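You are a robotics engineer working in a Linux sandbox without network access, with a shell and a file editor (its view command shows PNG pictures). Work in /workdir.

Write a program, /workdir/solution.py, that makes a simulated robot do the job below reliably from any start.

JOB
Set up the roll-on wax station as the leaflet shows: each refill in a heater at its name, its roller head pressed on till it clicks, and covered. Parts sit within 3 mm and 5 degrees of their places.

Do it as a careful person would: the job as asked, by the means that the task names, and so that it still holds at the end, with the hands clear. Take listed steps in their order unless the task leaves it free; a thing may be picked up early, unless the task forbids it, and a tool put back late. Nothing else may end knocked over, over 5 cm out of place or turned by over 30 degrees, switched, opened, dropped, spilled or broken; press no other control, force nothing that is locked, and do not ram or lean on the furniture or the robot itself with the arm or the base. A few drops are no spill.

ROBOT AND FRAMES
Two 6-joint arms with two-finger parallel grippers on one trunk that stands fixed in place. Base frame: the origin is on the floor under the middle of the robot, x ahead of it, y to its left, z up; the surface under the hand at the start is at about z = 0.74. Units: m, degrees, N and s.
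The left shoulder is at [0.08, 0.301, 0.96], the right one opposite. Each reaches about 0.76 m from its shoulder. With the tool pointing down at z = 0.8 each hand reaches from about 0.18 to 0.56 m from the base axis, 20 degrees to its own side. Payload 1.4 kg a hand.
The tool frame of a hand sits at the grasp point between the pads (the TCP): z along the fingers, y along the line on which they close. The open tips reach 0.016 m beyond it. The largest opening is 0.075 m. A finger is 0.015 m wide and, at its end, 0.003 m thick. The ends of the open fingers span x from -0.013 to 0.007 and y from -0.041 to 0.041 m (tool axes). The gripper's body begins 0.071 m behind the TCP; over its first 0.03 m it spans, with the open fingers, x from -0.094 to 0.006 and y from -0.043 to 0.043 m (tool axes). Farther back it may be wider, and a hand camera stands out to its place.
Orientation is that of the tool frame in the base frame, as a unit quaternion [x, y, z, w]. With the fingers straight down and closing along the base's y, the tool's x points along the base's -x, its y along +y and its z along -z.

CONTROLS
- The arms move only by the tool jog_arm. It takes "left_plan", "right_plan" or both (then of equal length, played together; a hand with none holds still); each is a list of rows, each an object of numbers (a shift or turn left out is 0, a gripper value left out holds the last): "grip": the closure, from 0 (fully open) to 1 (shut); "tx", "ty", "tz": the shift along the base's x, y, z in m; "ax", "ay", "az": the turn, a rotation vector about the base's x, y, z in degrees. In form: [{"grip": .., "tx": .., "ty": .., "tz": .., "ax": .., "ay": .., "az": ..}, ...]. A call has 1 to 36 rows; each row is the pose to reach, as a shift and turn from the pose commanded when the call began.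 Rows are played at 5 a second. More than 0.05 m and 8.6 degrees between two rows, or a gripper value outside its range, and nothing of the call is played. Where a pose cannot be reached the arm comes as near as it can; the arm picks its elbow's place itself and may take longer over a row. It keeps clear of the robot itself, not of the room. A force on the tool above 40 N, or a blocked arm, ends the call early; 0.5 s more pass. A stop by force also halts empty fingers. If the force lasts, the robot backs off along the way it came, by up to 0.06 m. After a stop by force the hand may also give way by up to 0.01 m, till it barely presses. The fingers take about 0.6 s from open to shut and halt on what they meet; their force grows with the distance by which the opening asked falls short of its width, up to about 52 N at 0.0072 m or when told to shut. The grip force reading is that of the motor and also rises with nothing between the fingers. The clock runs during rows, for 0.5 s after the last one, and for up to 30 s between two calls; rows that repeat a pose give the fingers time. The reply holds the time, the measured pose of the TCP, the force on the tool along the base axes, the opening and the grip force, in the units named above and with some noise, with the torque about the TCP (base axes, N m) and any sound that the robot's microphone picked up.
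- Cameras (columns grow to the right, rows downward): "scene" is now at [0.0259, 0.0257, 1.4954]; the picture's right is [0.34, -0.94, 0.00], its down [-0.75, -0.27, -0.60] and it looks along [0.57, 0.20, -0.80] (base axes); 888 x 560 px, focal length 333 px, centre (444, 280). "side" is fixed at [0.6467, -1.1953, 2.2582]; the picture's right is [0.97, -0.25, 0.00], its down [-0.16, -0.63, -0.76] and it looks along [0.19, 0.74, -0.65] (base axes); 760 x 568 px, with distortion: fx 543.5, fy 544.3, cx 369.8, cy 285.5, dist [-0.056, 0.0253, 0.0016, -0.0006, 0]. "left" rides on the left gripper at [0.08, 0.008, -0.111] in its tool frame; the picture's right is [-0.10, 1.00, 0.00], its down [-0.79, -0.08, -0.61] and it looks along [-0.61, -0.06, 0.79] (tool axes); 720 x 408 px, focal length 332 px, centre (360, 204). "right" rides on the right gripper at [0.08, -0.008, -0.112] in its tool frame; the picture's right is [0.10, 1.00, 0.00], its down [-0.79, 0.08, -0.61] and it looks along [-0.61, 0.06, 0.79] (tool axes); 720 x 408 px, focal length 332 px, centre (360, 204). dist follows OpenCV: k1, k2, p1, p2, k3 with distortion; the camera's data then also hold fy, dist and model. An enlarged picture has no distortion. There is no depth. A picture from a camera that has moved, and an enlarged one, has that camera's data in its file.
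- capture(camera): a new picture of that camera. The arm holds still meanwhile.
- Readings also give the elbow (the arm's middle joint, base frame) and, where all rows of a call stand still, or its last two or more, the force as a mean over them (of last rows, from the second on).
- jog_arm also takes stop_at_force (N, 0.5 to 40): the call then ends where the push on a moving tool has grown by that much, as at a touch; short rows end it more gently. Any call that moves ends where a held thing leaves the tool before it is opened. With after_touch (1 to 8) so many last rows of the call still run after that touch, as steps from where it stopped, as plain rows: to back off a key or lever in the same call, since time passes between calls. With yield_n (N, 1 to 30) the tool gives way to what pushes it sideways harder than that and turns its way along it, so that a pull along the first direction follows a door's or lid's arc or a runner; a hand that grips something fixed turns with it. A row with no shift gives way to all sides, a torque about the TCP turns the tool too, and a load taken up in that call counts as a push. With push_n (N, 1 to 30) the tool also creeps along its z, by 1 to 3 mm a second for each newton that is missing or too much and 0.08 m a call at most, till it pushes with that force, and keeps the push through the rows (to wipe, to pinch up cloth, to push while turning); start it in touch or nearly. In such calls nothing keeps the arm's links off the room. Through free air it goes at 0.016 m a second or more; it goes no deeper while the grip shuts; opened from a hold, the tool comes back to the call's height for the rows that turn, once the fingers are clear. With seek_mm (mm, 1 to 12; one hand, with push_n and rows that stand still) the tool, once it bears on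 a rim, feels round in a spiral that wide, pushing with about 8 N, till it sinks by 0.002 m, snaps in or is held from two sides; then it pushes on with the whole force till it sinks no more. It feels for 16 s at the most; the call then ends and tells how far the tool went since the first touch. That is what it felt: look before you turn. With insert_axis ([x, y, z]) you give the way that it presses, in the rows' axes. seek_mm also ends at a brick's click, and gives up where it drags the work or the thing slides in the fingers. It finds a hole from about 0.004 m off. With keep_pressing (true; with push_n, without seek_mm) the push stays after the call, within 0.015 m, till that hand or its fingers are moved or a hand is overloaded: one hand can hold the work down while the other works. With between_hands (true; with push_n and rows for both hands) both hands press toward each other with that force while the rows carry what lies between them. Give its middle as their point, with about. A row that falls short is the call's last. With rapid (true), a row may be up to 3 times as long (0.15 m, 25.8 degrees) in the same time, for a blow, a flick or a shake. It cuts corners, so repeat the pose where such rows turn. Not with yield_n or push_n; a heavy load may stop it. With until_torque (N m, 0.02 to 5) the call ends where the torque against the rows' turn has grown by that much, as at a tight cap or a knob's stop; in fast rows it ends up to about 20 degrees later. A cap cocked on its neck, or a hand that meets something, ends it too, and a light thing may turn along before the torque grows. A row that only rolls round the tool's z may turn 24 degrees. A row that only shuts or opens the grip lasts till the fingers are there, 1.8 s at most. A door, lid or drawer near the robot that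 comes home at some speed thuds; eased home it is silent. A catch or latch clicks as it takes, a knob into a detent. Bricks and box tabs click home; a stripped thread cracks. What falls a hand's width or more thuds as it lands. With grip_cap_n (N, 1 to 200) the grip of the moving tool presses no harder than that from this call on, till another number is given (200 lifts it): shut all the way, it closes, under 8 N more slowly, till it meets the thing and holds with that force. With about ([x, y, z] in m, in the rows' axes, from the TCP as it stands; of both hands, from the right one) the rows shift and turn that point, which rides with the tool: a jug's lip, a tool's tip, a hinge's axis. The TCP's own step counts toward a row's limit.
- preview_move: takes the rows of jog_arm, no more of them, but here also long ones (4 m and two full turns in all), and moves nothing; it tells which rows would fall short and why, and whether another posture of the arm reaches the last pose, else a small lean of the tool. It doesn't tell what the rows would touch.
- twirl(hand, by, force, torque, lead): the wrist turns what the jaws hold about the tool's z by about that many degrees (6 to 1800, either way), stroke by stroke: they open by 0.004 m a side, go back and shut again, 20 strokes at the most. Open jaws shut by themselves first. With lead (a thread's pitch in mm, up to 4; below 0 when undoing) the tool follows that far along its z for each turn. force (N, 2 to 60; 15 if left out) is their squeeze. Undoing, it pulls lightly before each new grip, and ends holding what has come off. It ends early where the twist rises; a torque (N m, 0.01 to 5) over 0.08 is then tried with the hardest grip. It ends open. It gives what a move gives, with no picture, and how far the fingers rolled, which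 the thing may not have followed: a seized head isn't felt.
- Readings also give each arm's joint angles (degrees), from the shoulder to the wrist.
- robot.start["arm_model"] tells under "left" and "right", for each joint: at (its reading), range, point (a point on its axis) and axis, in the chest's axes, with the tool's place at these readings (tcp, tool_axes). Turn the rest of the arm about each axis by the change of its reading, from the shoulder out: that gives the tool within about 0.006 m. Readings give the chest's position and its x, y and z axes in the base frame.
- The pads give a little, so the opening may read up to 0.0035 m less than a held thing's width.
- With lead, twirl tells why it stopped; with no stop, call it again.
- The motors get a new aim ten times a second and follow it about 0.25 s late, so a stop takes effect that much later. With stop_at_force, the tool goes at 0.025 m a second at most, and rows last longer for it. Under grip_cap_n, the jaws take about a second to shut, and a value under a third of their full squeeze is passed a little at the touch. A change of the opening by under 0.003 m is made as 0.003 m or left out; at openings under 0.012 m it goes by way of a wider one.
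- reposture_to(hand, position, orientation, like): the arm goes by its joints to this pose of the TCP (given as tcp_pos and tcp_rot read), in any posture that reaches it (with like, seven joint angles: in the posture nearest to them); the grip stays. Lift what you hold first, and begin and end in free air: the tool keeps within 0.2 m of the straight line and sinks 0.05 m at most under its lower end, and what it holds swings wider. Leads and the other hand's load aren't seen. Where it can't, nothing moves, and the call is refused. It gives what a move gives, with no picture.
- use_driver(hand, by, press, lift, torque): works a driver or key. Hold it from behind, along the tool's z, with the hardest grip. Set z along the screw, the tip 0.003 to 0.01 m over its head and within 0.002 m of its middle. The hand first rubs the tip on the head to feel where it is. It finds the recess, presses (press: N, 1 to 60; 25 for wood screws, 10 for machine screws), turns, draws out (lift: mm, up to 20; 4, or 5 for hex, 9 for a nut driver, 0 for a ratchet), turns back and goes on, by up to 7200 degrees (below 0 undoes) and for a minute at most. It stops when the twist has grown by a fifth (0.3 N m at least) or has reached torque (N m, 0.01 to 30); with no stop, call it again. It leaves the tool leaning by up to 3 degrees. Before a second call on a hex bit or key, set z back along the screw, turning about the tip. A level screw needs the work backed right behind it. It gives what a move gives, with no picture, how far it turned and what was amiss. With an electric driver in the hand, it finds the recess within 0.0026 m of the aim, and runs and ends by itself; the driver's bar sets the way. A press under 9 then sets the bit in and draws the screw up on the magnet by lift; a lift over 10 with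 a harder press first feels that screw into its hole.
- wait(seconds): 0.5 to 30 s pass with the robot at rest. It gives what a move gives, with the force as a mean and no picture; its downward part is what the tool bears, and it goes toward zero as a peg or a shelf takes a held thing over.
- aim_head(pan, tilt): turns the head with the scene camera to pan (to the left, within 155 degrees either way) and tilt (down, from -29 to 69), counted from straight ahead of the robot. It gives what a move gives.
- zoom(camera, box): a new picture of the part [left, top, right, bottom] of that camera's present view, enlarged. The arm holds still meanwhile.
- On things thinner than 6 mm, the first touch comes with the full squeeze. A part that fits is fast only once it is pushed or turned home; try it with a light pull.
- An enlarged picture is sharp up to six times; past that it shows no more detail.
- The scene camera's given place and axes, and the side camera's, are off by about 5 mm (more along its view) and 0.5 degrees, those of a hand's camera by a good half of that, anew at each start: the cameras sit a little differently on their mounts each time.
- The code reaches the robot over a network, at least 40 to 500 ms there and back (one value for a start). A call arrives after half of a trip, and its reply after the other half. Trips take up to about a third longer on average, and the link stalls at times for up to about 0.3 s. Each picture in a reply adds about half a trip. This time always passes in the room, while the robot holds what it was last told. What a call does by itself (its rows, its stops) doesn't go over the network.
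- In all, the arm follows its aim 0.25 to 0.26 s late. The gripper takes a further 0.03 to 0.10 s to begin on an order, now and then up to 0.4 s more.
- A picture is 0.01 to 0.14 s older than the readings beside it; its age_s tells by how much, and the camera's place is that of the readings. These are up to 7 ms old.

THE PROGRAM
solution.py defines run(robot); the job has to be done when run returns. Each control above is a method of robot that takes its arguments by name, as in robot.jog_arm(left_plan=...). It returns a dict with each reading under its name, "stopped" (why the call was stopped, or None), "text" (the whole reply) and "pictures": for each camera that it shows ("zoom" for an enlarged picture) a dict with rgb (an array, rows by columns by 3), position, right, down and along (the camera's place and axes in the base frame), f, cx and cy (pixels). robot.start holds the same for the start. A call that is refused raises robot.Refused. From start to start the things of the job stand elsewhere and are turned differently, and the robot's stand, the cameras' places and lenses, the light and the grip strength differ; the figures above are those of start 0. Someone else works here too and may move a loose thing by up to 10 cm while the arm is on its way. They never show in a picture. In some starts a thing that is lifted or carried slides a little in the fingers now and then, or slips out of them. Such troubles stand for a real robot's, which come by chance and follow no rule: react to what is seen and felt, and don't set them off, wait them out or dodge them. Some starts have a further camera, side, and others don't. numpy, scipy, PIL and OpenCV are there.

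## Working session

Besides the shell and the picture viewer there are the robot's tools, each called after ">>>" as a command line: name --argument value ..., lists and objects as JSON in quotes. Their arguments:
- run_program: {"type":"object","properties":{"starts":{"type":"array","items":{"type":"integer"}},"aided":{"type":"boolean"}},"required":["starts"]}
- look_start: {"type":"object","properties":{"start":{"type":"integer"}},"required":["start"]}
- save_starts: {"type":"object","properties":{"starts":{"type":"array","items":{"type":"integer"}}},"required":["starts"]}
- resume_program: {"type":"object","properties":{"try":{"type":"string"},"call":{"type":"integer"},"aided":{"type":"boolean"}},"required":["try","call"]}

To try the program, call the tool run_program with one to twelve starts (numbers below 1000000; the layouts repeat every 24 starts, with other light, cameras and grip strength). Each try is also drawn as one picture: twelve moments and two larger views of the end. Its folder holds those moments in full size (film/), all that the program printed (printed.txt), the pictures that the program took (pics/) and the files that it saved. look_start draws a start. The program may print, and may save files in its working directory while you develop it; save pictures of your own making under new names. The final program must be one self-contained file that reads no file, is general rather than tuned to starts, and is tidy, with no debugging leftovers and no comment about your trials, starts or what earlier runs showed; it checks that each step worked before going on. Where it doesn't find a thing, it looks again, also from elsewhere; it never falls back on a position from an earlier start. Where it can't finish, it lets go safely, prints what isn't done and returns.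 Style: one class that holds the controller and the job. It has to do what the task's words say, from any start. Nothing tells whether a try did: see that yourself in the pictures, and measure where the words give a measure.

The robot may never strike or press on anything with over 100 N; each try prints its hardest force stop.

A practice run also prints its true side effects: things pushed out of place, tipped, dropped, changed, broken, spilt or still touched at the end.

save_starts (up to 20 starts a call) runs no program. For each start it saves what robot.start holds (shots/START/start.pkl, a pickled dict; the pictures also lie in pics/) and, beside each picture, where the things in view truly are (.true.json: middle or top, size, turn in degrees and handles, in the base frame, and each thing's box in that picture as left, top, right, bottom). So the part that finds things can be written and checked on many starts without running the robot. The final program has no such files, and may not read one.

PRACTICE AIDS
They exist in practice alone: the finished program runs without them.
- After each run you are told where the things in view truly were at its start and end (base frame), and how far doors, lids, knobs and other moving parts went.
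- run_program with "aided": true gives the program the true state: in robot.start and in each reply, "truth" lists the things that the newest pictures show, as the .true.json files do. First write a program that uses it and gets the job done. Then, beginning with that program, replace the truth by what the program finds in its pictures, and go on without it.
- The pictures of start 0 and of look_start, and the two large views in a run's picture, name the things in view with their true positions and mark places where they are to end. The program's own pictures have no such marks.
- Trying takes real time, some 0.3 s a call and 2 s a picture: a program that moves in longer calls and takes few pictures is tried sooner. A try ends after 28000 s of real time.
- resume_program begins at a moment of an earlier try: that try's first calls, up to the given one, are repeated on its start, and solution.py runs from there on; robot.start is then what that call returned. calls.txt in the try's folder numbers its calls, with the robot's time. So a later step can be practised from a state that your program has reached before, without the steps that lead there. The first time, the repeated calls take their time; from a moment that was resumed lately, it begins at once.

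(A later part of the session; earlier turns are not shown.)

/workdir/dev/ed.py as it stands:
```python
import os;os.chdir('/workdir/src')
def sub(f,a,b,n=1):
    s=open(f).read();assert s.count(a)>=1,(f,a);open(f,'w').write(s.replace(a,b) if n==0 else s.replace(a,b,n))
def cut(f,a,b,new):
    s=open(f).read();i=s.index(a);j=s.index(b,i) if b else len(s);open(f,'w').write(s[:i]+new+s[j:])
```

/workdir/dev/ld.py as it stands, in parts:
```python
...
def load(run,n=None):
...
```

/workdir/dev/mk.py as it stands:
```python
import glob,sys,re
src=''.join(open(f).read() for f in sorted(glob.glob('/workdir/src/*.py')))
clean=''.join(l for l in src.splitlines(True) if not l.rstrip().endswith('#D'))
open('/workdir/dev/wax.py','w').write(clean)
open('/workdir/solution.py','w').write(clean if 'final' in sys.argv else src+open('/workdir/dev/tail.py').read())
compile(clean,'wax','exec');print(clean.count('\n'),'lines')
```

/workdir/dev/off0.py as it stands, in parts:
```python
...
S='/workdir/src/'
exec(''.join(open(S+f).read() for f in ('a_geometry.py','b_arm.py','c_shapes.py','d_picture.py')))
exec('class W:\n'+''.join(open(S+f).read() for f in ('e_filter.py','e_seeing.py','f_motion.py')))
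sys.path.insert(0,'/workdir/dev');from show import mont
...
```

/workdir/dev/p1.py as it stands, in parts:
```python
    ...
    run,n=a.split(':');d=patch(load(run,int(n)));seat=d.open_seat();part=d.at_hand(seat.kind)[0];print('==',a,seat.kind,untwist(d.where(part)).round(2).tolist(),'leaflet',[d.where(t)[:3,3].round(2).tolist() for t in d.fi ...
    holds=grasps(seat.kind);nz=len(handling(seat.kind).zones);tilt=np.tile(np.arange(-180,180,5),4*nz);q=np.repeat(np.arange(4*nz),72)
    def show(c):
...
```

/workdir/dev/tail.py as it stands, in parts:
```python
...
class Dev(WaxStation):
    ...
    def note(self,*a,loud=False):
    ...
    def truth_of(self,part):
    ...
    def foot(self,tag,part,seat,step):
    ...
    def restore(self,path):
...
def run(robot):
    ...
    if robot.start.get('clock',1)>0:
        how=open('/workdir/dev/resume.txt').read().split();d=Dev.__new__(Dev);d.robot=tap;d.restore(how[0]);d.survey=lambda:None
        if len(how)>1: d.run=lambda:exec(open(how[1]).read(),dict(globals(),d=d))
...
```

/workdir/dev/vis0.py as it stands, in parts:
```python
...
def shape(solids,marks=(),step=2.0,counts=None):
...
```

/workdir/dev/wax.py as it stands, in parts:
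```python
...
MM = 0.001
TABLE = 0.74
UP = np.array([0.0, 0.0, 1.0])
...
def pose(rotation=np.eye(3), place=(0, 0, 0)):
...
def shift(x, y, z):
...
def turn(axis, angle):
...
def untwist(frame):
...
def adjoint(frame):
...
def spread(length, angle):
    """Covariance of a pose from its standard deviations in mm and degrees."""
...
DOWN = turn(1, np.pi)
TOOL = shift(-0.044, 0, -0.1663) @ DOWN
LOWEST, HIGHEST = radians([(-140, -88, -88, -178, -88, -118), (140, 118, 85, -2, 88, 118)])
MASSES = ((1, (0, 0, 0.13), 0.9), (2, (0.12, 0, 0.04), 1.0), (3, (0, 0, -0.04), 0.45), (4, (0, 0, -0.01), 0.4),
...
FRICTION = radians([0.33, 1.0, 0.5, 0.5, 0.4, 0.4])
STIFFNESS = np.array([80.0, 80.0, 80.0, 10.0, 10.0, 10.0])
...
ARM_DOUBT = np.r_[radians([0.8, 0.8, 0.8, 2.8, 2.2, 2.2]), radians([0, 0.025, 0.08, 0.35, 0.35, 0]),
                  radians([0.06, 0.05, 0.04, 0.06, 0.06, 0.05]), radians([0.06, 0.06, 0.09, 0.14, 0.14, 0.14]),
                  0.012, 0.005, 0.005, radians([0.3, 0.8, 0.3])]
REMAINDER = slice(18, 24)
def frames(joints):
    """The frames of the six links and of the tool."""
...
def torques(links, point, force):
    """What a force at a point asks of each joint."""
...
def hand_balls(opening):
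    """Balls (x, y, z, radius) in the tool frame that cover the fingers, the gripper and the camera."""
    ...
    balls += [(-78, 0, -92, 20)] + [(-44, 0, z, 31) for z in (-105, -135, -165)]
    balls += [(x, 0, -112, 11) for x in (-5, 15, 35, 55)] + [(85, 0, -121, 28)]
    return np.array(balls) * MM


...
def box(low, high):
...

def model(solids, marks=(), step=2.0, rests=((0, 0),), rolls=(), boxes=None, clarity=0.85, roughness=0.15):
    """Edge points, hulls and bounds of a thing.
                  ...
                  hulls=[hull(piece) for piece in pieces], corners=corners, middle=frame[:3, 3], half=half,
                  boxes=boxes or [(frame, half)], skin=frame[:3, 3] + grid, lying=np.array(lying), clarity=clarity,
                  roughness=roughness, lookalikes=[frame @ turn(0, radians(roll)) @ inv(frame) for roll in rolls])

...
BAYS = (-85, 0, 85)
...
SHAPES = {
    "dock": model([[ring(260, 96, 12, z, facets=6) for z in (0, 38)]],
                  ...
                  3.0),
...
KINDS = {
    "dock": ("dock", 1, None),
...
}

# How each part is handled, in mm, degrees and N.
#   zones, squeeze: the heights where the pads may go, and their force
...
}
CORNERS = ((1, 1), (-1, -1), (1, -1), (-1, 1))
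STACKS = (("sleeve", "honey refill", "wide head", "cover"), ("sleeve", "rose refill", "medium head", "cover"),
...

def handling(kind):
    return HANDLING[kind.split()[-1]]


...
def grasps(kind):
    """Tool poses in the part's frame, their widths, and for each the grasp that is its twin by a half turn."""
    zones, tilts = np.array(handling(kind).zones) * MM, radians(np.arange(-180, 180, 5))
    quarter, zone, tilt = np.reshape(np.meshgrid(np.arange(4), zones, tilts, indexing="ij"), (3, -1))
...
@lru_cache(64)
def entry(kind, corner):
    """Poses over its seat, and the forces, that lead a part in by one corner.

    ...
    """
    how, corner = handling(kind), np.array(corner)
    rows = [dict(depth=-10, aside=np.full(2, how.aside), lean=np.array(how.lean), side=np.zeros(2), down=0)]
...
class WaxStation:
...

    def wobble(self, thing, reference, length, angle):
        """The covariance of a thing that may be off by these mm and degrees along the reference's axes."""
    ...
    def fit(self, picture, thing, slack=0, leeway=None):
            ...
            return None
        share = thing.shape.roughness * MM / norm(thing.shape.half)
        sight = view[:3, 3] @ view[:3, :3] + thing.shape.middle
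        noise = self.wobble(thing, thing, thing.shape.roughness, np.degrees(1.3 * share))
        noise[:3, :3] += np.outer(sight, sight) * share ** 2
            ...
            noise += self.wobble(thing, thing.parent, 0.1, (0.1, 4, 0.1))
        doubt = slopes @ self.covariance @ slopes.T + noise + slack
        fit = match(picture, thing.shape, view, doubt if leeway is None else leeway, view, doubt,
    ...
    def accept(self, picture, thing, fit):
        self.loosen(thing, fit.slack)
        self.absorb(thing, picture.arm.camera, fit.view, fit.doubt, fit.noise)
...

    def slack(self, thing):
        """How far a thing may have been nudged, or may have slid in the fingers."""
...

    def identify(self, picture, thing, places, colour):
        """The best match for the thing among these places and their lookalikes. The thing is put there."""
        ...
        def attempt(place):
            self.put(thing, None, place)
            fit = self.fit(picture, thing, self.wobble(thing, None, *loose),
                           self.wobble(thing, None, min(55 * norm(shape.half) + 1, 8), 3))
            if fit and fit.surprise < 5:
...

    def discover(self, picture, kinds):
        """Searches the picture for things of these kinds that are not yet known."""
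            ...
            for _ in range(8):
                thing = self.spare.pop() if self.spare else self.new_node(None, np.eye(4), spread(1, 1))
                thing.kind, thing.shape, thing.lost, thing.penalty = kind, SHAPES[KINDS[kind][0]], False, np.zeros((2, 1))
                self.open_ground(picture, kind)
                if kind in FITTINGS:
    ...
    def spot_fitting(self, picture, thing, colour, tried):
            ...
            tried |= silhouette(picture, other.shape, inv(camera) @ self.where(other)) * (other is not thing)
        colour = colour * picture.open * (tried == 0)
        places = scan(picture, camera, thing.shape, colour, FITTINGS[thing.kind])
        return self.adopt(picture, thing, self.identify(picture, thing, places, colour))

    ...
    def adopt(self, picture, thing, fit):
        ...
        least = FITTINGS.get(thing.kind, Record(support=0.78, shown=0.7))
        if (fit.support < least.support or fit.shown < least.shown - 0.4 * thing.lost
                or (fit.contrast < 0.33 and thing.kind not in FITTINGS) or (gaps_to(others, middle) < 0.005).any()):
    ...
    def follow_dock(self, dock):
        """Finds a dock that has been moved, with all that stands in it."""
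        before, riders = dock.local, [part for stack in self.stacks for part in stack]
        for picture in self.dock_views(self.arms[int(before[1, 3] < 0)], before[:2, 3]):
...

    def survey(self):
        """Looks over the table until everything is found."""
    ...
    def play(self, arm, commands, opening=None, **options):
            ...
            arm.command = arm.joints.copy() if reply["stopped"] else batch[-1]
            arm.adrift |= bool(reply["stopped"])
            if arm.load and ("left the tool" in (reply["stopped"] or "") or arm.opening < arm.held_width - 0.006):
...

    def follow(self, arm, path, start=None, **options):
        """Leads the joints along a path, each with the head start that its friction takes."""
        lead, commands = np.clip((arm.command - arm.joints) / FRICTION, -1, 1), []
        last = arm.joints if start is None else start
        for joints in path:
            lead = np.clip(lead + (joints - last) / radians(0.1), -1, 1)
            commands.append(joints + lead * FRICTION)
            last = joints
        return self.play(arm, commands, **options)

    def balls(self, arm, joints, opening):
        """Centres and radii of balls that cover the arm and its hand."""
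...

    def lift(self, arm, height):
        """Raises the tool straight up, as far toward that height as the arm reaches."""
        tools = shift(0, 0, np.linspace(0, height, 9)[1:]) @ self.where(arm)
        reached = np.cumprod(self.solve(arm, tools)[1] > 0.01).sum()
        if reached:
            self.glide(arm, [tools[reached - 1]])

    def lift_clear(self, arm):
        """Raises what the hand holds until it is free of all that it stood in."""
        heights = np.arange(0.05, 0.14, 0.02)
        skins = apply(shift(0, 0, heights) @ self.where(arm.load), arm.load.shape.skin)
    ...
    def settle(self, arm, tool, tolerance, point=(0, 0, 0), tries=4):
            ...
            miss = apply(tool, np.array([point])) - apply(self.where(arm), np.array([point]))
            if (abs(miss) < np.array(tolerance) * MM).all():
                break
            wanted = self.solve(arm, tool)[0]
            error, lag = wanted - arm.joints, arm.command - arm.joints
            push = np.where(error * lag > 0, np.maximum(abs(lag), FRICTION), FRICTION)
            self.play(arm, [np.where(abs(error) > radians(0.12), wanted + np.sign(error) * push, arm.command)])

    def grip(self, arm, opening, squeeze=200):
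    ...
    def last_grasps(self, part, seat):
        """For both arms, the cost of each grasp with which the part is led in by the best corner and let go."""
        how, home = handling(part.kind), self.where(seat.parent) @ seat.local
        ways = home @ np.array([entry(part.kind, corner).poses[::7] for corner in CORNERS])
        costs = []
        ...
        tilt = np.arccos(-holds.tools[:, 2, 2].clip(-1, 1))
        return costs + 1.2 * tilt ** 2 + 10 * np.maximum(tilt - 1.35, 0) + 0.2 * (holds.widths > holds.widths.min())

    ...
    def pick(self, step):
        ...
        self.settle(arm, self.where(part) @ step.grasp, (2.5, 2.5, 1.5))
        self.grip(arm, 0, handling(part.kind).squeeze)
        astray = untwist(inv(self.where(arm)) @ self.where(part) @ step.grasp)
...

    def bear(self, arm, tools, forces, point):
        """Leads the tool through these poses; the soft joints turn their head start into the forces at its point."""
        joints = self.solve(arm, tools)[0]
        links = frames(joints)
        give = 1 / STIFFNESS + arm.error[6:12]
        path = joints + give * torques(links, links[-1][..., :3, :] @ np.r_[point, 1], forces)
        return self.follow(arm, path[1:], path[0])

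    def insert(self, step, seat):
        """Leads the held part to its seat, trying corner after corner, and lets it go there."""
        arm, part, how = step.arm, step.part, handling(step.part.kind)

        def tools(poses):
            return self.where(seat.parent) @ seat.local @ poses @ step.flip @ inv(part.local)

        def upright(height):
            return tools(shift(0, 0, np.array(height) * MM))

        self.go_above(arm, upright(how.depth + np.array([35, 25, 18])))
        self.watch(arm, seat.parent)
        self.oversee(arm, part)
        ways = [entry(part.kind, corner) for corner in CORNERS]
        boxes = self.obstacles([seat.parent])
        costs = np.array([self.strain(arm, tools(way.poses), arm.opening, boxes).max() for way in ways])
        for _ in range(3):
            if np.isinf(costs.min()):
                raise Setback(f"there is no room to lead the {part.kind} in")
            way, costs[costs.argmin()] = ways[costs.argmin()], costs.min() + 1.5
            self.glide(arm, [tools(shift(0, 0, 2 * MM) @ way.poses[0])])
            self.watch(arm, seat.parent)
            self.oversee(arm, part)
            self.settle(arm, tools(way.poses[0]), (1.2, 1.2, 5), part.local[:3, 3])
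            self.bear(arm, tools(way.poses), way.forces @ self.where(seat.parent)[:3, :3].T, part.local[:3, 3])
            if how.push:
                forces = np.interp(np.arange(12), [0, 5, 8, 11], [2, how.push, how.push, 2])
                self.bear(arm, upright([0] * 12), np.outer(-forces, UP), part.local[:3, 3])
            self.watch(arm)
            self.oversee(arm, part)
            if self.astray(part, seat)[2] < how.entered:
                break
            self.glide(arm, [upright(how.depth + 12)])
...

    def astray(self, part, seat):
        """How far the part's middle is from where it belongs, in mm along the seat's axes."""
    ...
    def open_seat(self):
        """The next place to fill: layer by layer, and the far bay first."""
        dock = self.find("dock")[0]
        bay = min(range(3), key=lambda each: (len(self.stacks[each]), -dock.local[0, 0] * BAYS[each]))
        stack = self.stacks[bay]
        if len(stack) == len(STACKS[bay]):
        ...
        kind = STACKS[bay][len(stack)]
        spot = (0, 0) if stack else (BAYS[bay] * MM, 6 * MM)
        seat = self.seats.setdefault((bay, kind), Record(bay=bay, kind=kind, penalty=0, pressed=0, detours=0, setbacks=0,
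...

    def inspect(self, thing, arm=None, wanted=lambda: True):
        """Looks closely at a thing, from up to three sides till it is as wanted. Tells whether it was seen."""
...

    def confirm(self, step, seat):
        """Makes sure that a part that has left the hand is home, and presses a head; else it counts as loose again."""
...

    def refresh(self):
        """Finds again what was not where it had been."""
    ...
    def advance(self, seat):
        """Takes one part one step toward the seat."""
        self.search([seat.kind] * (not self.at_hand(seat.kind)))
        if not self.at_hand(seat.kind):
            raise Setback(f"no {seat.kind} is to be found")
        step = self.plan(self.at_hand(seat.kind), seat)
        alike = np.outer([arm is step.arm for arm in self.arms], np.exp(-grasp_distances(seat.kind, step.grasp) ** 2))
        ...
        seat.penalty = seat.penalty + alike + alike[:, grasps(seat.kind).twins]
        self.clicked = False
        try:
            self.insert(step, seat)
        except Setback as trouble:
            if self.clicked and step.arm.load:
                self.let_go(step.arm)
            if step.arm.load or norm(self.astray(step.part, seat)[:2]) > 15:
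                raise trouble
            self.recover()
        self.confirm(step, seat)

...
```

```bash
cd /workdir; export OMP_NUM_THREADS=1; python3 - <<'E'
import sys;sys.path.insert(0,'/workdir/dev')
from ld import *
d=load('024_start1',551);seat=d.open_seat();part=d.at_hand('cover')[0];home=d.where(seat.parent)@seat.local;arm=d.arms[1]
print(home[:3,3]*1000,[ (t.kind) for t in d.things if t.kind!='board' and t is not seat.parent and t is not part])
boxes=d.obstacles([part,seat.parent]);H=hand_balls(0.025)
for zone in (15,19):
  for tilt in range(35,70,5):
    out=[]
    for lean in (-5,0,5):
        best=None
        for q in (0,2):
          for sg in (1,-1):
            g=shift(0,0,zone*MM)@turn(2,q*np.pi/2)@turn(1,-radians(sg*tilt))@DOWN@shift(-MM,0,-0.009)
            T=home@shift(0,0,0.006*(lean!=0))@turn(1,radians(lean))@g;j,m=d.solve(arm,T[None])
            if best is None or m[0]>best[0]: best=(m[0],j,T)
        m,j,T=best;c,r=d.balls(arm,j,0.025);G=np.array([gaps_to(boxes,c[:,k:k+1],r[k])[0] for k in range(len(r))]);k,b=np.unravel_index(G.argmin(),G.shape)
        out.append('m%.1f J5 %.0f gap %.0f ball %s box%d'%(np.degrees(m),np.degrees(j[0,4]),G.min()/MM,(H[k]/MM).round().astype(int).tolist() if k<len(H) else k-len(H),b))
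    print(zone,tilt,' | '.join(out))
E
```

```text
[625.6 -53.7 890.6] ['dock', 'sleeve', 'cover', 'cover', 'leaflet', 'honey refill', 'rose refill', 'sleeve', 'sleeve', 'aloe refill', 'medium head', 'wide head']
15 35 m1.9 J5 -15 gap 17 ball [7, -12, 16, 0] box11 | m-5.7 J5 -13 gap 7 ball [7, 12, 16, 0] box11 | m-5.7 J5 -11 gap 9 ball [-1, 12, 16, 0] box11
15 40 m12.0 J5 -17 gap 8 ball [85, 0, -121, 28] box13 | m2.6 J5 -15 gap 11 ball [7, -12, 16, 0] box11 | m-5.7 J5 -13 gap 11 ball [7, 12, 16, 0] box11
15 45 m18.1 J5 -20 gap -6 ball [85, 0, -121, 28] box13 | m12.3 J5 -17 gap 2 ball [85, 0, -121, 28] box13 | m-0.2 J5 -15 gap 17 ball [7, -12, 16, 0] box11
15 50 m22.8 J5 -22 gap -19 ball [85, 0, -121, 28] box13 | m18.3 J5 -20 gap -12 ball [85, 0, -121, 28] box13 | m11.2 J5 -17 gap 8 ball [85, 0, -121, 28] box13
15 55 m26.7 J5 -24 gap -33 ball [85, 0, -121, 28] box13 | m22.9 J5 -22 gap -25 ball [85, 0, -121, 28] box13 | m17.5 J5 -20 gap -6 ball [85, 0, -121, 28] box13
15 60 m30.0 J5 -26 gap -35 ball [85, 0, -121, 28] box13 | m26.8 J5 -24 gap -35 ball [85, 0, -121, 28] box13 | m22.3 J5 -22 gap -19 ball [85, 0, -121, 28] box13
15 65 m32.7 J5 -27 gap -32 ball [85, 0, -121, 28] box7 | m30.0 J5 -26 gap -34 ball [85, 0, -121, 28] box13 | m26.3 J5 -24 gap -33 ball [85, 0, -121, 28] box13
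19 35 m1.0 J5 -15 gap 21 ball [7, -12, 16, 0] box11 | m-5.7 J5 -13 gap 10 ball [7, 12, 16, 0] box11 | m-5.7 J5 -11 gap 12 ball [-1, 12, 16, 0] box11
19 40 m11.6 J5 -17 gap 12 ball [85, 0, -121, 28] box13 | m1.6 J5 -15 gap 15 ball [7, -12, 16, 0] box11 | m-5.7 J5 -13 gap 15 ball [7, 12, 16, 0] box11
19 45 m17.8 J5 -20 gap -2 ball [85, 0, -121, 28] box13 | m11.8 J5 -17 gap 6 ball [85, 0, -121, 28] box13 | m-2.5 J5 -15 gap 21 ball [7, -12, 16, 0] box11
19 50 m22.6 J5 -22 gap -15 ball [85, 0, -121, 28] box13 | m18.0 J5 -20 gap -8 ball [85, 0, -121, 28] box13 | m10.6 J5 -17 gap 12 ball [85, 0, -121, 28] box13
19 55 m26.5 J5 -24 gap -29 ball [85, 0, -121, 28] box13 | m22.7 J5 -22 gap -21 ball [85, 0, -121, 28] box13 | m17.1 J5 -19 gap -2 ball [85, 0, -121, 28] box13
19 60 m29.9 J5 -26 gap -35 ball [85, 0, -121, 28] box13 | m26.6 J5 -24 gap -35 ball [85, 0, -121, 28] box13 | m22.0 J5 -22 gap -15 ball [85, 0, -121, 28] box13
19 65 m32.7 J5 -27 gap -32 ball [85, 0, -121, 28] box7 | m29.9 J5 -26 gap -34 ball [85, 0, -121, 28] box13 | m26.0 J5 -24 gap -29 ball [85, 0, -121, 28] box13
```

```bash
cd /workdir; grep -v "      pic" runs/024_start1/log.txt | grep -v "adopt?" | awk -F'[][ ]' '($2>=395 && $2<=416)||($2>=525 && $2<=536)' | cut -c1-170; ls runs/024_start1/ov | awk '$1>"0396" && $1<"0404"' | tr '\n' ' '
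```

```text
[397 860s]    ready [inf 1.7 0.2 inf] [ -5.  -10.8] [-1.9 -3.7 19.2] [11.2 -5.2 -0.4] lag [ 0.2  0.8 -1.   0.9 -0.6 -0.3] T[0.548, -0.054, 0.911] y178 t11
[399 871s]    blind [0.7 0.3 7.5] [-1.5 -0.6  0.1] lag [ 0.2  0.1 -0.2 -0.3 -3.2  0.3] T[0.544, -0.06, 0.9] y179 t3
[401 871s]    straight [ 0.5 -0.7  7.3] [-1.7 -0.5  0.3] lag [ 0.2  0.1 -0.4  0.4 -3.3  0.6] T[0.544, -0.06, 0.9] y179 t3
[405 876s]    ready [inf 1.7 1.7 inf] [  5.  -10.8] [ 3.8 -2.6 19.8] [11.2  4.5  0.4] lag [ 0.3 -1.1 -0.1  0.8 -0.5  0.5] T[0.539, -0.054, 0.912] y180 t10
[407 888s]    blind [ 0.6 -1.1  8.6] [-1.6  0.2  0.4] lag [ 0.1  0.1 -0.1  0.2 -3.2  0. ] T[0.544, -0.059, 0.901] y179 t4
[409 888s]    straight [ 0.5 -1.6  8.2] [-2.1  0.4  0.3] lag [ 0.1  0.2 -0.5  1.2 -3.3  0.6] T[0.544, -0.059, 0.901] y179 t4
[414 896s]    ready [inf 3.2 1.7 inf] [ -5.  -10.8] [-2.1 -2.5 17.2] [11.5 -5.6 -0.5] lag [-0.2  0.7 -0.6  0.4 -0.3  0.3] T[0.548, -0.053, 0.909] y178 t11
[416 906s]    blind [0.6 1.2 7.6] [-1.5 -0.4 -0. ] lag [ 0.3  0.3 -0.5  0.1 -3.1  0.5] T[0.544, -0.06, 0.9] y179 t3
[527 1119s]    hover [ 0.9  0.4 37.8] [5.  0.1 0.3] lag [ 0.2  0.7  0.2 -0.1  0.7  0.6] T[0.456, -0.058, 0.93] y179 t4
[533 1128s]    ready [0.2 1.7 0.2 0.4] [ -5.  -10.8] [-4.2 -4.  22.1] [10.8 -4.6 -0.5] lag [-0.2 -1.  -0.4 -0.2  0.4  0.5] T[0.462, -0.052, 0.914] y177 t10
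[535 1137s]    blind [-0.7 -0.9  4.8] [-0.9  0.3  0.4] lag [ 0.3 -0.2  0.   1.2 -1.9  0.2] T[0.458, -0.059, 0.897] y179 t3
0396.jpg 0397.jpg 0400.jpg 0401.jpg 
```

```bash
cd /workdir; cat > /tmp/e1.py <<'E'
exec(open('/workdir/dev/ed.py').read())
# arm
sub('b_arm.py','radians([(-140, -88, -88, -178, -88, -118), (140, 118, 85, -2, 88, 118)])','radians([(-140, -88, -88, -178, -76, -118), (140, 118, 85, -2, 76, 118)])')
sub('b_arm.py','+ [(85, 0, -121, 28)]','+ [(85, y, -121, 18) for y in (-8, 8)]')
# shapes
sub('c_shapes.py','clarity=0.85, roughness=0.15):','clarity=0.85, roughness=0.2):')
sub('c_shapes.py','''                  boxes=boxes or [(frame, half)], skin=frame[:3, 3] + grid, lying=np.array(lying), clarity=clarity,
                  roughness=roughness, lookalikes=[frame @ turn(0, radians(roll)) @ inv(frame) for roll in rolls])''',
'''                  boxes=boxes or [box(piece.min(0), piece.max(0)) for piece in pieces], skin=frame[:3, 3] + grid,
                  lying=np.array(lying), clarity=clarity, roughness=roughness,
                  lookalikes=[frame @ turn(0, radians(roll)) @ inv(frame) for roll in rolls])''')
cut('c_shapes.py','# How each part is handled','CORNERS =','''# For each shape of part, the heights in mm where the pads may go, and their force in N.
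GRIPS = {"sleeve": ((84, 50, 16), 25), "refill": ((102, 60), 25), "head": ((9.5,), 30), "cover": ((17,), 20)}

# How the next part is fitted to each thing, in mm, degrees and N.
#   seat, depth: its foot's height on the thing, and how far it slides in
#   mouth, sense: the opening, and whether the part goes into it (1) or has it (-1)
#   lean, aside, sweep, side: how it leans, how far from the middle it lands, how far and how hard it is then drawn
#   stages: the axes along which it is drawn, and how deep it is led meanwhile
#   push, drop: how hard it is then pressed, or else from how far above its seat it is let go
#   entered, placed: how far above its seat it may be once it has found the opening, and once it has been let go
FITS = {
    "dock": Record(seat=14, depth=24, mouth=(60.5, 36.5), sense=1, lean=(5, 8), aside=3, sweep=1.5, side=1.0,
                   stages=[((1, 1), 7)], push=0, drop=2, entered=20.5, placed=4),
    "sleeve": Record(seat=12, depth=88, mouth=(50.2, 26.2), sense=1, lean=(5, 9), aside=3, sweep=6, side=1.0,
                     stages=[((1, 1), 7)], push=0, drop=10, entered=84.5, placed=4),
    "refill": Record(seat=111.8, depth=7, mouth=(37, 16), sense=-1, lean=(5, 11), aside=3, sweep=10, side=1.3,
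                     stages=[((1, 1), 7)], push=8, drop=0, entered=5.5, placed=6),
    "wide head": Record(seat=11.4, depth=12, mouth=(41.5, 17.3), sense=-1, lean=(8, 10), aside=(2, 2.5), sweep=8,
                        side=1.2, stages=[((1, 1), 9)], push=5, drop=0, entered=2.5, placed=2.2),
    "head": Record(seat=11.4, depth=12, mouth=(41.5, 17.3), sense=-1, lean=(5, 10), aside=3, sweep=8, side=1.0,
                   stages=[((0, 1), 7), ((1, 0), 12)], push=5, drop=0, entered=2.5, placed=2.2),
}
''')
sub('c_shapes.py','''def handling(kind):
    return HANDLING[kind.split()[-1]]
''','''def look_up(table, kind):
    return table.get(kind) or table[kind.split()[-1]]
''')
sub('c_shapes.py','np.array(handling(kind).zones) * MM','np.array(look_up(GRIPS, kind)[0]) * MM')
sub('c_shapes.py','''def entry(kind, corner):
    """Poses over its seat, and the forces, that lead a part in by one corner.''','''def entry(below, corner):
    """Poses over its seat on the thing below, and the forces, that lead a part in by one corner.''')
sub('c_shapes.py','how, corner = handling(kind), np.array(corner)','how, corner = look_up(FITS, below), np.array(corner)')
# filter
cut('e_filter.py','    def wobble(',None,'''    def wobble(self, thing, reference, length, angle, pivot=None):
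        """The covariance of a thing that may be off by these mm and degrees along the reference's axes."""
        pivot = thing.shape.middle if pivot is None else pivot
        axes = adjoint(pose((inv(self.where(thing)) @ self.where(reference))[:3, :3], pivot))
        return axes @ spread(np.array(length), np.array(angle)) @ axes.T

    def widened(self, slots, doubt):
        """A doubt on some slots as a covariance of the whole state."""
        whole = np.zeros_like(self.covariance)
        whole[np.ix_(slots, slots)] = doubt
        return whole

    def loosen(self, thing, doubt):
        self.covariance += self.widened(thing.slots, doubt)

    def tipping(self, part):
        """How far the stack of a seated part may lean in its pocket while it is touched."""
        while part.kind != "sleeve":
            part = part.parent
        return self.widened(part.slots, self.wobble(part, part, (0.4, 0.4, 0.1), (1.2, 1.2, 0.6), 0.012 * UP))

    def straighten(self):
        """Takes the stacks to stand as they do when nothing touches them."""
        for part in sum(self.stacks, []):
            self.put(part, part.parent, part.home)
            self.loosen(part, self.wobble(part, part, (0.4, 0.4, 0.2), (0.3, 0.3, 0.7)))

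''')
# seeing
sub('e_seeing.py','share = thing.shape.roughness * MM / norm(thing.shape.half)','share = thing.shape.roughness * MM / thing.shape.half[:2].mean()')
sub('e_seeing.py','np.degrees(1.3 * share))','np.degrees(1.1 * share))')
sub('e_seeing.py','doubt = slopes @ self.covariance @ slopes.T + noise + slack','doubt = slopes @ (self.covariance + slack) @ slopes.T + noise')
sub('e_seeing.py','self.loosen(thing, fit.slack)','self.covariance += fit.slack')
cut('e_seeing.py','    def slack(','    def identify(','''    def slack(self, thing, arm):
        """How far a thing may have been nudged or may have slid in the fingers, and the arm's camera may be off."""
        camera = self.widened(arm.slots[REMAINDER], np.diag(2 * ARM_DOUBT[REMAINDER]) ** 2)
        if thing.parent in self.arms:
            return self.widened(thing.slots, self.wobble(thing, thing.parent, (7, 0.5, 7), (1, 12, 1)))
        if thing.parent:
            return camera + self.tipping(thing) + self.widened(thing.slots, self.wobble(thing, thing, 0.5, 0.7))
        nudge = ((4, 4, 0.5), (0.1, 0.1, 2)) if thing.kind in FITTINGS else (4, (4, 4, 6))
        return camera + self.widened(thing.slots, self.wobble(thing, None, *nudge))

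    def track(self, picture):
        """Updates all known things from the picture, and marks those that are not where they were."""
        low = self.where(picture.arm.camera)[2, 3] < TABLE + 0.12
        for thing in sorted(self.things, key=lambda each: -norm(each.shape.half)):
            large = thing.kind in FITTINGS
            fit = thing.kind != "leaflet" and not (large and low) and self.fit(picture, thing)
            if not fit or (fit.shown < 0.25 and (fit.support < 0.88 or fit.surprise > 3 or not thing.parent)):
                continue
            if fit.shown > 0.3 + 0.1 * large and (fit.support < 0.88 or fit.surprise > 4):
                wider = self.fit(picture, thing, self.slack(thing, picture.arm))
                least = 0.82 if large or thing.parent is picture.arm else 0.72
                if wider and wider.support > max(least, fit.support + (0.06 if fit.surprise < 4.5 else -0.02)):
                    fit = wider
            if fit.support > 0.72 and fit.surprise < 5:
                self.accept(picture, thing, fit)
            elif fit.shown > 0.5 and fit.support < 0.5:
                thing.lost = True
        return picture

''')
sub('e_seeing.py','''            fit = self.fit(picture, thing, self.wobble(thing, None, *loose),
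''','''            fit = self.fit(picture, thing, self.widened(thing.slots, self.wobble(thing, None, *loose)),
''')
sub('e_seeing.py','''                thing = self.spare.pop() if self.spare else self.new_node(None, np.eye(4), spread(1, 1))
                thing.kind, thing.shape, thing.lost, thing.penalty = kind, SHAPES[KINDS[kind][0]], False, np.zeros((2, 1))
''','''                thing = self.new_thing(kind)
''')
sub('e_seeing.py','''    def discover(self, picture, kinds):''','''    def new_thing(self, kind):
        thing = self.spare.pop() if self.spare else self.new_node(None, np.eye(4), spread(1, 1))
        thing.kind, thing.shape, thing.lost, thing.penalty = kind, SHAPES[KINDS[kind][0]], False, np.zeros((2, 1))
        return thing

    def discover(self, picture, kinds):''')
sub('e_seeing.py','''        colour = colour * picture.open * (tried == 0)
        places = scan(picture, camera, thing.shape, colour, FITTINGS[thing.kind])
''','''        colour, bounds = colour * picture.open * (tried == 0), FITTINGS[thing.kind]
        if thing.lost:
            (x, y), yaw = thing.local[:2, 3], np.degrees(untwist(thing.local)[5])
            bounds = Record(x=(x - 0.13, x + 0.13), y=(y - 0.13, y + 0.13), yaw=(yaw - 45, yaw + 45))
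        places = scan(picture, camera, thing.shape, colour, bounds)
''')
sub('e_seeing.py','if (fit.support < least.support or fit.shown','if (fit.support < least.support - 0.07 * thing.lost or fit.shown')
cut('e_seeing.py','        before, riders = dock.local','    def survey(','''        before, riders = dock.local, sum(self.stacks, [])
        for picture in self.dock_views(self.arms[int(before[1, 3] < 0)], before[:2, 3]):
            for thing in riders + [dock]:
                thing.lost = True
            self.open_ground(picture, "dock")
            for thing in riders:
                thing.lost = False
            if self.spot_fitting(picture, dock, colour_map(picture, None), np.zeros(picture.size[::-1], "u1")):
                return self.track(picture)
            self.put(dock, None, before)
            self.loosen(dock, self.wobble(dock, None, 3, (0.1, 0.1, 1)))

''')
# motion
sub('f_motion.py','arm.adrift |= bool(reply["stopped"])','arm.adrift |= bool(reply["stopped"]) or "out of reach" in reply["text"]')
cut('f_motion.py','    def follow(','    def balls(','''    def follow(self, arm, path, start=None, **options):
        """Leads the joints along a path, each with the head start that its friction takes."""
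        lead, commands = np.clip((arm.command - arm.joints) / FRICTION, -1, 1), []
        last = arm.joints if start is None else start
        for joints in path:
            lead = np.clip(lead + (joints - last) / radians(0.1), -1, 1)
            commands.append(joints + lead * FRICTION)
            last = joints
        return self.play(arm, commands, **options)

''')
cut('f_motion.py','    def lift(','    def lift_clear(','''    def lift(self, arm, height):
        """Raises the tool straight up as far as the arm reaches, and the rest of that height from the shoulder."""
        tools = shift(0, 0, np.linspace(0, height, 9)[1:]) @ self.where(arm)
        reached = np.cumprod(self.solve(arm, tools)[1] > 0.01).sum()
        if reached:
            self.glide(arm, [tools[reached - 1]])
        if reached < 6:
            self.follow(arm, arm.joints - np.outer(np.arange(1, 9 - reached) * height / 4, np.eye(6)[1]))

''')
sub('f_motion.py','''            if (abs(miss) < np.array(tolerance) * MM).all():
                break
            wanted = self.solve(arm, tool)[0]
            error, lag = wanted - arm.joints, arm.command - arm.joints
''','''            if (abs(miss) < np.array(tolerance) * MM).all():
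                break
            wanted, margin = self.solve(arm, tool)
            error, lag = wanted - arm.joints, arm.command - arm.joints
            if margin < radians(-4) or norm(miss) > 0.025:
                raise Setback(f"the {arm.name} arm does not reach")
''')
# plan
sub('g_plan.py','''        how, home = handling(part.kind), self.where(seat.parent) @ seat.local
        ways = home @ np.array([entry(part.kind, corner).poses[::7] for corner in CORNERS])''','''        how, home = seat.how, self.where(seat.parent) @ seat.local
        ways = home @ np.array([entry(seat.parent.kind, corner).poses[::7] for corner in CORNERS])''')
sub('g_plan.py','''        return costs + 1.2 * tilt ** 2 + 10 * np.maximum(tilt - 1.35, 0) + 0.2 * (holds.widths > holds.widths.min())''',
'''        costs += 1.2 * tilt ** 2 + 10 * np.maximum(tilt - 1.35, 0) + 2.5 * np.maximum(holds.tools[:, 2, 0], 0) ** 3
        return costs + 0.2 * (holds.widths > holds.widths.min())''')
sub('h_job.py','handling(part.kind).squeeze','look_up(GRIPS, part.kind)[1]')
# insert
cut('i_insert.py','    def bear(','    def astray(','''    def bear(self, arm, tools, forces, point):
        """Leads the tool through these poses; the soft joints turn their head start into the forces at its point."""
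        joints = self.solve(arm, tools)[0]
        links = frames(joints)
        give = 1 / STIFFNESS + arm.error[6:12]
        path = joints + give * torques(links, links[-1][..., :3, :] @ np.r_[point, 1], forces)
        return self.follow(arm, path[1:], path[0])

    def insert(self, step, seat):
        """Leads the held part to its seat, trying corner after corner, and lets it go there."""
        arm, part, how = step.arm, step.part, seat.how

        def tools(poses):
            return self.where(seat.parent) @ seat.local @ poses @ step.flip @ inv(part.local)

        def upright(height):
            return tools(shift(0, 0, np.array(height) * MM))

        self.go_above(arm, upright(how.depth + np.array([35, 25, 18])))
        self.watch(arm, seat.parent)
        self.oversee(arm, part)
        self.foot("hover", part, seat, step)  #D
        ways, tried = [entry(seat.parent.kind, corner) for corner in CORNERS], np.zeros(len(CORNERS))
        for _ in range(3):
            boxes = self.obstacles([seat.parent])
            costs = np.array([self.strain(arm, tools(way.poses), arm.opening, boxes).max() for way in ways]) + tried
            if np.isinf(costs.min()):
                raise Setback(f"there is no room to lead the {part.kind} in")
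            way = ways[costs.argmin()]
            tried[costs.argmin()] += 1.5
            self.glide(arm, [tools(shift(0, 0, 2 * MM) @ way.poses[0])])
            self.watch(arm, seat.parent)
            self.oversee(arm, part)
            self.settle(arm, tools(way.poses[0]), (1.2, 1.2, 5), part.local[:3, 3])
            self.foot(f"ready {costs} {way.poses[0][:2, 2] * 57}", part, seat, step)  #D
            self.bear(arm, tools(way.poses), way.forces @ self.where(seat.parent)[:3, :3].T, part.local[:3, 3])
            if how.push:
                forces = np.interp(np.arange(12), [0, 5, 8, 11], [2, how.push, how.push, 2])
                self.bear(arm, upright([0] * 12), np.outer(-forces, UP), part.local[:3, 3])
            self.foot("blind", part, seat, step)  #D
            if seat.parent.parent:
                self.covariance += self.tipping(seat.parent)
            self.watch(arm)
            self.oversee(arm, part)
            self.foot("straight", part, seat, step)  #D
            if self.astray(part, seat)[2] < how.entered:
                break
            self.lift(arm, (how.depth + 16 - self.astray(part, seat)[2]) * MM)
            self.straighten()
            self.oversee(arm, part)
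        else:
            raise Setback(f"the {part.kind} does not go in")
        if not how.push:
            self.glide(arm, [upright(how.drop - 2)], step=0.008)
            self.foot("down", part, seat, step)  #D
        self.let_go(arm)

''')
# job
cut('j_run.py','        spot = (0, 0) if stack','    def inspect(','''        parent, spot = (stack[-1], (0, 0)) if stack else (dock, (BAYS[bay] * MM, 6 * MM))
        how = look_up(FITS, parent.kind)
        seat = self.seats.setdefault((bay, kind), Record(bay=bay, kind=kind, how=how, local=shift(*spot, how.seat * MM),
                                                         penalty=0, pressed=0, detours=0, setbacks=0))
        seat.parent = parent
        return seat

''')
cut('j_run.py','    def confirm(','    def refresh(','''    def confirm(self, part, seat, arm, flip=np.eye(4)):
        """Makes sure that a part that has left the hand is home, and presses a head; else it counts as loose again."""
        part.home = seat.local @ flip
        self.straighten()
        self.put(part, seat.parent, part.home @ shift(0, 0, 0.003 * ("head" in part.kind)))
        done = self.sits(part, seat, arm, seat.how.placed)
        if done and "head" in part.kind:
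            for _ in range(3):
                try:
                    self.press(part, seat)
                except Setback:
                    self.note("PRESS TROUBLE", sys.exc_info()[1], loud=True)  #D
                    self.recover()
                done = self.clicked or self.sits(part, seat, arm, 0.7)
                if done or part.lost:
                    break
        if not done:
            self.detach(part)
            raise Setback(f"the {part.kind} does not sit in its place")
        part.lost = False
        self.stacks[seat.bay].append(part)

''')
sub('j_run.py','self.confirm(step, seat)','self.confirm(step.part, seat, step.arm, step.flip)')
sub('j_run.py','''        self.search([seat.kind] * (not self.at_hand(seat.kind)))
        if not self.at_hand(seat.kind):
            raise Setback(f"no {seat.kind} is to be found")
''','''        self.clicked = False
        if not self.at_hand(seat.kind):
            if seat.setbacks % 2 == 0:
                self.things.append(self.new_thing(seat.kind))
                return self.confirm(self.things[-1], seat, self.arms[0])
            self.search([seat.kind])
            if not self.at_hand(seat.kind):
                raise Setback(f"no {seat.kind} is to be found")
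''')
sub('j_run.py','''        self.clicked = False
        try:
            self.insert(step, seat)''','''        try:
            self.insert(step, seat)''')
sub('j_run.py','''        dock = self.find("dock")[0]
        if any(thing.lost''','''        dock = self.find("dock")[0]
        self.straighten()
        if any(thing.lost''')
E
python3 /tmp/e1.py; grep -n "handling(\|HANDLING" src/* dev/*.py | grep -v wax.py; cat >> dev/patch_old.py <<'E'
_patch1=patch
def patch(d):
    _patch1(d)
    d.seats={}
    for bay,st in enumerate(d.stacks):
        for t in st:
            if not hasattr(t,'home'): t.home=shift(*((BAYS[bay]*MM,6*MM) if t.kind=='sleeve' else (0,0)),look_up(FITS,t.parent.kind).seat*MM)@turn(2,np.pi*(t.local[0,0]<0))
    return d
E
sed -i 's/len(handling(seat.kind).zones)/len(look_up(GRIPS,seat.kind)[0])/' dev/p1.py
python3 - <<'E'
s=open('/workdir/dev/tail.py').read()
s=s.replace("d.restore(how[0]);d.survey=lambda:None","d.restore(how[0]);d.survey=lambda:None;exec(open('/workdir/dev/patch_old.py').read(),globals());patch(d)")
open('/workdir/dev/tail.py','w').write(s)
E
python3 dev/mk.py; export OMP_NUM_THREADS=1; python3 dev/p1.py 024_start1:551 024_start3:456 024_start5:512 024_start7:404 2>&1 | cut -c1-170 | grep -v "^first\|^==" | awk '/finish/{f=1} f; /^plan/{f=0}'
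```

```text
dev/off7.py:14:            kind=STACKS[bay][layer];seat=Record(parent=tops[bay],local=shift(*((BAYS[bay]*MM,6*MM) if layer==0 else (0,0)),handling(kind).seat*MM))
dev/off8.py:13:        p.parent,p.local,p.seated=tops[bay],shift(*((BAYS[bay]*MM,6*MM) if layer==0 else (0,0)),handling(kind).seat*MM),True;tops[bay]=p
dev/p1.py:6:    holds=grasps(seat.kind);nz=len(handling(seat.kind).zones);tilt=np.tile(np.arange(-180,180,5),4*nz);q=np.repeat(np.arange(4*nz),72)
dev/x2.py:2:how=handling(part.kind)
dev/x2h.py:2:how=handling(part.kind)
1813 lines
finish [0.626, -0.054, 0.891] 0.4s
  arm 0 q 3 85:6.7 90:8.2 95:9.6 100:10.5
  arm 1 q 0 45:1.4 50:5.3
[551 1166s] plan cover [40. 24. 75.] up 1.0 right FINAL cost 2.0 w25 tilt pick 47 put 45
plan 0.5s
finish [0.608, 0.012, 0.89] 0.3s
  arm 0 q 3 50:1.8 60:2.2 70:2.8 80:4.0 90:6.6 100:9.6
  arm 1 q 0 45:1.6
[456 743s] plan cover [44. 19. 75.] up 1.0 right FINAL cost 2.0 w25 tilt pick 46 put 45
plan 0.3s
finish [0.625, -0.056, 0.891] 0.2s
  arm 0 q 3 55:2.1 65:2.5 75:3.1 85:5.3 95:7.9 105:11.5
  arm 1 q 0 40:1.2 45:1.6 50:2.8
[512 1080s] plan cover [56. 29. 75.] up 1.0 left FINAL cost 2.6 w49 tilt pick 56 put 56
plan 0.3s
finish [0.602, 0.017, 0.89] 0.4s
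  arm 0 q 3 65:2.7 70:3.0 75:3.2 80:4.1 85:5.4 90:6.8 95:8.1 100:9.4
[404 700s] plan cover [38. 39. 75.] up 1.0 left stage [50. 15. 75.] cost 5.0 w49 tilt pick -26 put 50
plan 7.2s
```

```bash
cd /workdir; cat > dev/x6.py <<'E'
# repeated entries of the next part; VARIANTS from dev/variants.py
exec(open('/workdir/dev/variants.py').read())
d.refresh();seat=d.open_seat();how=seat.how;base=dict(vars(how))
for _ in range(3):
    step=d.plan(d.at_hand(seat.kind),seat);d.pick(step)
    if step.final: break
    d.set_down(step)
arm,part=step.arm,step.part
tools=lambda poses:d.where(seat.parent)@seat.local@poses@step.flip@inv(part.local)
upright=lambda h:tools(shift(0,0,np.array(h)*MM))
d.go_above(arm,upright(how.depth+np.array([35,25,18])));d.watch(arm);d.oversee(arm,part)
for v in VARIANTS:
    vars(how).update(base);vars(how).update(v);entry.cache_clear();res=[];tried=np.zeros(4)
    for k in range(REPEAT):
        ways=[entry(seat.parent.kind,c) for c in CORNERS];boxes=d.obstacles([seat.parent])
        costs=np.array([d.strain(arm,tools(w.poses),arm.opening,boxes).max() for w in ways])+tried
        if np.isinf(costs.min()): res.append('noroom');break
        i=costs.argmin();way=ways[i];tried[i]+=5
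        d.glide(arm,[tools(shift(0,0,2*MM)@way.poses[0])]);d.watch(arm);d.oversee(arm,part)
        d.settle(arm,tools(way.poses[0]),(1.2,1.2,5),part.local[:3,3]);d.foot(f"ready {costs} {way.poses[0][:2, 2] * 57}",part,seat,step)
        d.bear(arm,tools(way.poses),way.forces@d.where(seat.parent)[:3,:3].T,part.local[:3,3])
        f=np.interp(np.arange(12),[0,5,8,11],[2,how.push,how.push,2]);d.bear(arm,upright([0]*12),np.outer(-f,UP),part.local[:3,3])
        d.foot('blind',part,seat,step);d.covariance+=d.tipping(seat.parent);d.watch(arm);d.oversee(arm,part);d.foot('straight',part,seat,step)
        z=d.astray(part,seat)[2];res.append('c%d %.0f/%s'%(i,z,d.truth_of(part).split(']')[0].split(', ')[-1][2:]))
        d.lift(arm,(how.depth+16-z)*MM);d.straighten();d.oversee(arm,part)
    d.note(v,res,loud=True)
E
cat > dev/variants.py <<'E'
REPEAT=4
VARIANTS=[{},dict(lean=(11,12)),dict(lean=(5,10),aside=(1,2.5))]
E
echo "/workdir/runs/024_start4/st/0589.pkl /workdir/dev/x6.py" > dev/resume.txt
```

```text
(no output)
```

>>> resume_program --try "024_start4" --call 589 --aided true

```text
start 4: the program ran to its end; ended at 1378 s after 144 calls; force stops 0; side effects: wax cover2 is still touched; picture: runs/026_start4/film.png
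truly, at the start (base frame, m): wax heater dock middle [0.499, -0.119, 0.759], turned -178.0 degrees; heater sleeve middle [0.625, 0.108, 0.757], turned -82.0 degrees; honey wax refill middle [0.537, -0.275, 0.807], turned -90.0 degrees; roller cover middle [0.377, 0.262, 0.76], turned -77.0 degrees; heater sleeve middle [0.546, 0.2, 0.798], turned -153.0 degrees; rose wax refill middle [0.537, -0.36, 0.807], turned -90.0 degrees; roller cover middle [0.449, 0.169, 0.76], turned 71.0 degrees; heater sleeve middle [0.47, 0.283, 0.798], turned 1.0 degrees; aloe wax refill middle [0.484, -0.411, 0.807], turned 157.0 degrees; roller cover middle [0.358, 0.131, 0.76], turned -44.0 degrees; wide roller head middle [0.377, -0.472, 0.759], turned 21.0 degrees; medium roller head middle [0.457, -0.287, 0.759], turned -11.0 degrees; narrow roller head middle [0.33, -0.283, 0.751], turned -121.0 degrees; left wax station board middle [0.447, 0.195, 0.744], turned -94.0 degrees; right wax station board middle [0.482, -0.36, 0.748], turned -90.0 degrees
truly, at the end (base frame, m): wax heater dock middle [0.499, -0.118, 0.759], turned -179.0 degrees; heater sleeve middle [0.414, -0.126, 0.804], turned 2.0 degrees; honey wax refill middle [0.583, -0.123, 0.825], turned -180.0 degrees; roller cover middle [0.377, 0.262, 0.76], turned -77.0 degrees; heater sleeve middle [0.584, -0.122, 0.804], turned -179.0 degrees; rose wax refill middle [0.5, -0.123, 0.825], turned 1.0 degrees; roller cover middle [0.449, 0.169, 0.76], turned 71.0 degrees; heater sleeve middle [0.5, -0.123, 0.804], turned -179.0 degrees; aloe wax refill middle [0.414, -0.126, 0.825], turned -178.0 degrees; roller cover middle [0.584, -0.121, 0.932], turned 180.0 degrees; wide roller head middle [0.583, -0.123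, 0.893], turned 0.0 degrees; medium roller head middle [0.5, -0.124, 0.894], turned -179.0 degrees; narrow roller head middle [0.414, -0.127, 0.894], turned 1.0 degrees; wax station leaflet middle [0.784, -0.012, 0.873], turned -91.0 degrees; right wax station board middle [0.482, -0.36, 0.748], turned -90.0 degrees; left wax station board middle [0.447, 0.195, 0.744], turned -94.0 degrees
[646 1232s] {} ['c3 1/903', 'c1 1/903', 'c2 1/903', 'c3 0/902']
[690 1306s] {'lean': (11, 12)} ['c3 1/902', 'c1 1/902', 'c3 1/903', 'c1 1/902']
[733 1377s] {'lean': (5, 10), 'aside': (1, 2.5)} ['c3 1/902', 'c2 1/902', 'c1 1/902', 'c2 0/902']
[733 1377s] end [3, 3, 3] cpu 27.5
```

```bash
cd /workdir
python3 - <<'E'
exec(open('/workdir/dev/ed.py').read())
sub('c_shapes.py','lean=(8, 10), aside=(2, 2.5), sweep=8,','lean=(6, 10), aside=(1.5, 2.5), sweep=8,')
E
python3 dev/mk.py; cat > dev/variants.py <<'E'
REPEAT=5
VARIANTS=[{},dict(lean=(9,10),aside=(2,2.5))]
E
echo "/workdir/runs/024_start5/st/0512.pkl /workdir/dev/x6.py" > dev/resume.txt; grep -n '"wide head": Record' -A1 src/c_shapes.py
```

```text
1813 lines
165:    "wide head": Record(seat=11.4, depth=12, mouth=(41.5, 17.3), sense=-1, lean=(6, 10), aside=(1.5, 2.5), sweep=8,
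166-                        side=1.2, stages=[((1, 1), 9)], push=5, drop=0, entered=2.5, placed=2.2),
```

>>> resume_program --try "024_start5" --call 512 --aided true

```text
start 5: the program ran to its end; ended at 1259 s after 119 calls; force stops 0; side effects: wax cover0 is still touched; picture: runs/027_start5/film.png
truly, at the start (base frame, m): wax heater dock middle [0.551, -0.092, 0.759], turned -150.0 degrees; heater sleeve middle [0.507, 0.356, 0.798], turned -10.0 degrees; honey wax refill middle [0.609, -0.293, 0.807], turned -89.0 degrees; roller cover middle [0.561, 0.292, 0.76], turned 100.0 degrees; heater sleeve middle [0.581, 0.145, 0.798], turned 104.0 degrees; rose wax refill middle [0.565, -0.349, 0.807], turned 11.0 degrees; roller cover middle [0.492, 0.253, 0.76], turned -8.0 degrees; heater sleeve middle [0.504, 0.111, 0.798], turned 142.0 degrees; aloe wax refill middle [0.611, -0.463, 0.807], turned -89.0 degrees; roller cover middle [0.455, 0.204, 0.757], turned 168.0 degrees; wide roller head middle [0.552, -0.435, 0.759], turned 126.0 degrees; medium roller head middle [0.504, -0.295, 0.763], turned -89.0 degrees; narrow roller head middle [0.458, -0.344, 0.759], turned 101.0 degrees; right wax station board middle [0.555, -0.379, 0.748], turned -89.0 degrees; left wax station board middle [0.584, 0.221, 0.744], turned -92.0 degrees
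truly, at the end (base frame, m): wax heater dock middle [0.551, -0.092, 0.759], turned -150.0 degrees; heater sleeve middle [0.627, -0.054, 0.804], turned 31.0 degrees; honey wax refill middle [0.627, -0.055, 0.825], turned -148.0 degrees; roller cover middle [0.627, -0.054, 0.926], turned 32.0 degrees; heater sleeve middle [0.481, -0.141, 0.804], turned 30.0 degrees; rose wax refill middle [0.555, -0.097, 0.825], turned 30.0 degrees; roller cover middle [0.492, 0.253, 0.76], turned -8.0 degrees; heater sleeve middle [0.554, -0.098, 0.804], turned 30.0 degrees; aloe wax refill middle [0.481, -0.142, 0.825], turned -150.0 degrees; roller cover middle [0.455, 0.204, 0.757], turned 168.0 degrees; wide roller head middle [0.627, -0.054, 0.893], turned 32.0 degrees; medium roller head middle [0.555, -0.098, 0.893], turned -150.0 degrees; narrow roller head middle [0.481, -0.142, 0.894], turned -149.0 degrees; wax station leaflet middle [0.877, -0.088, 0.873], turned -82.0 degrees; left wax station board middle [0.584, 0.221, 0.744], turned -92.0 degrees; right wax station board middle [0.555, -0.379, 0.748], turned -89.0 degrees
truly, parts that move: pink mailer right front ear turns from 90 (shut) to 0 (open) degrees: -0 at the start, -0 to -0 on the way, -0 at the end; pink mailer front wall turns from 90 (shut) to 0 (open) degrees: 0 at the start, 0 to 0 on the way, 0 at the end
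[580 1181s] {} ['c0 1/902', 'c3 1/902', 'c0 1/902', 'c3 1/902', 'c0 1/902']
[631 1258s] {'lean': (9, 10), 'aside': (2, 2.5)} ['c0 1/902', 'c3 1/902', 'c0 1/902', 'c3 1/902', 'c0 1/902']
[631 1258s] end [3, 3, 3] cpu 25.6
```

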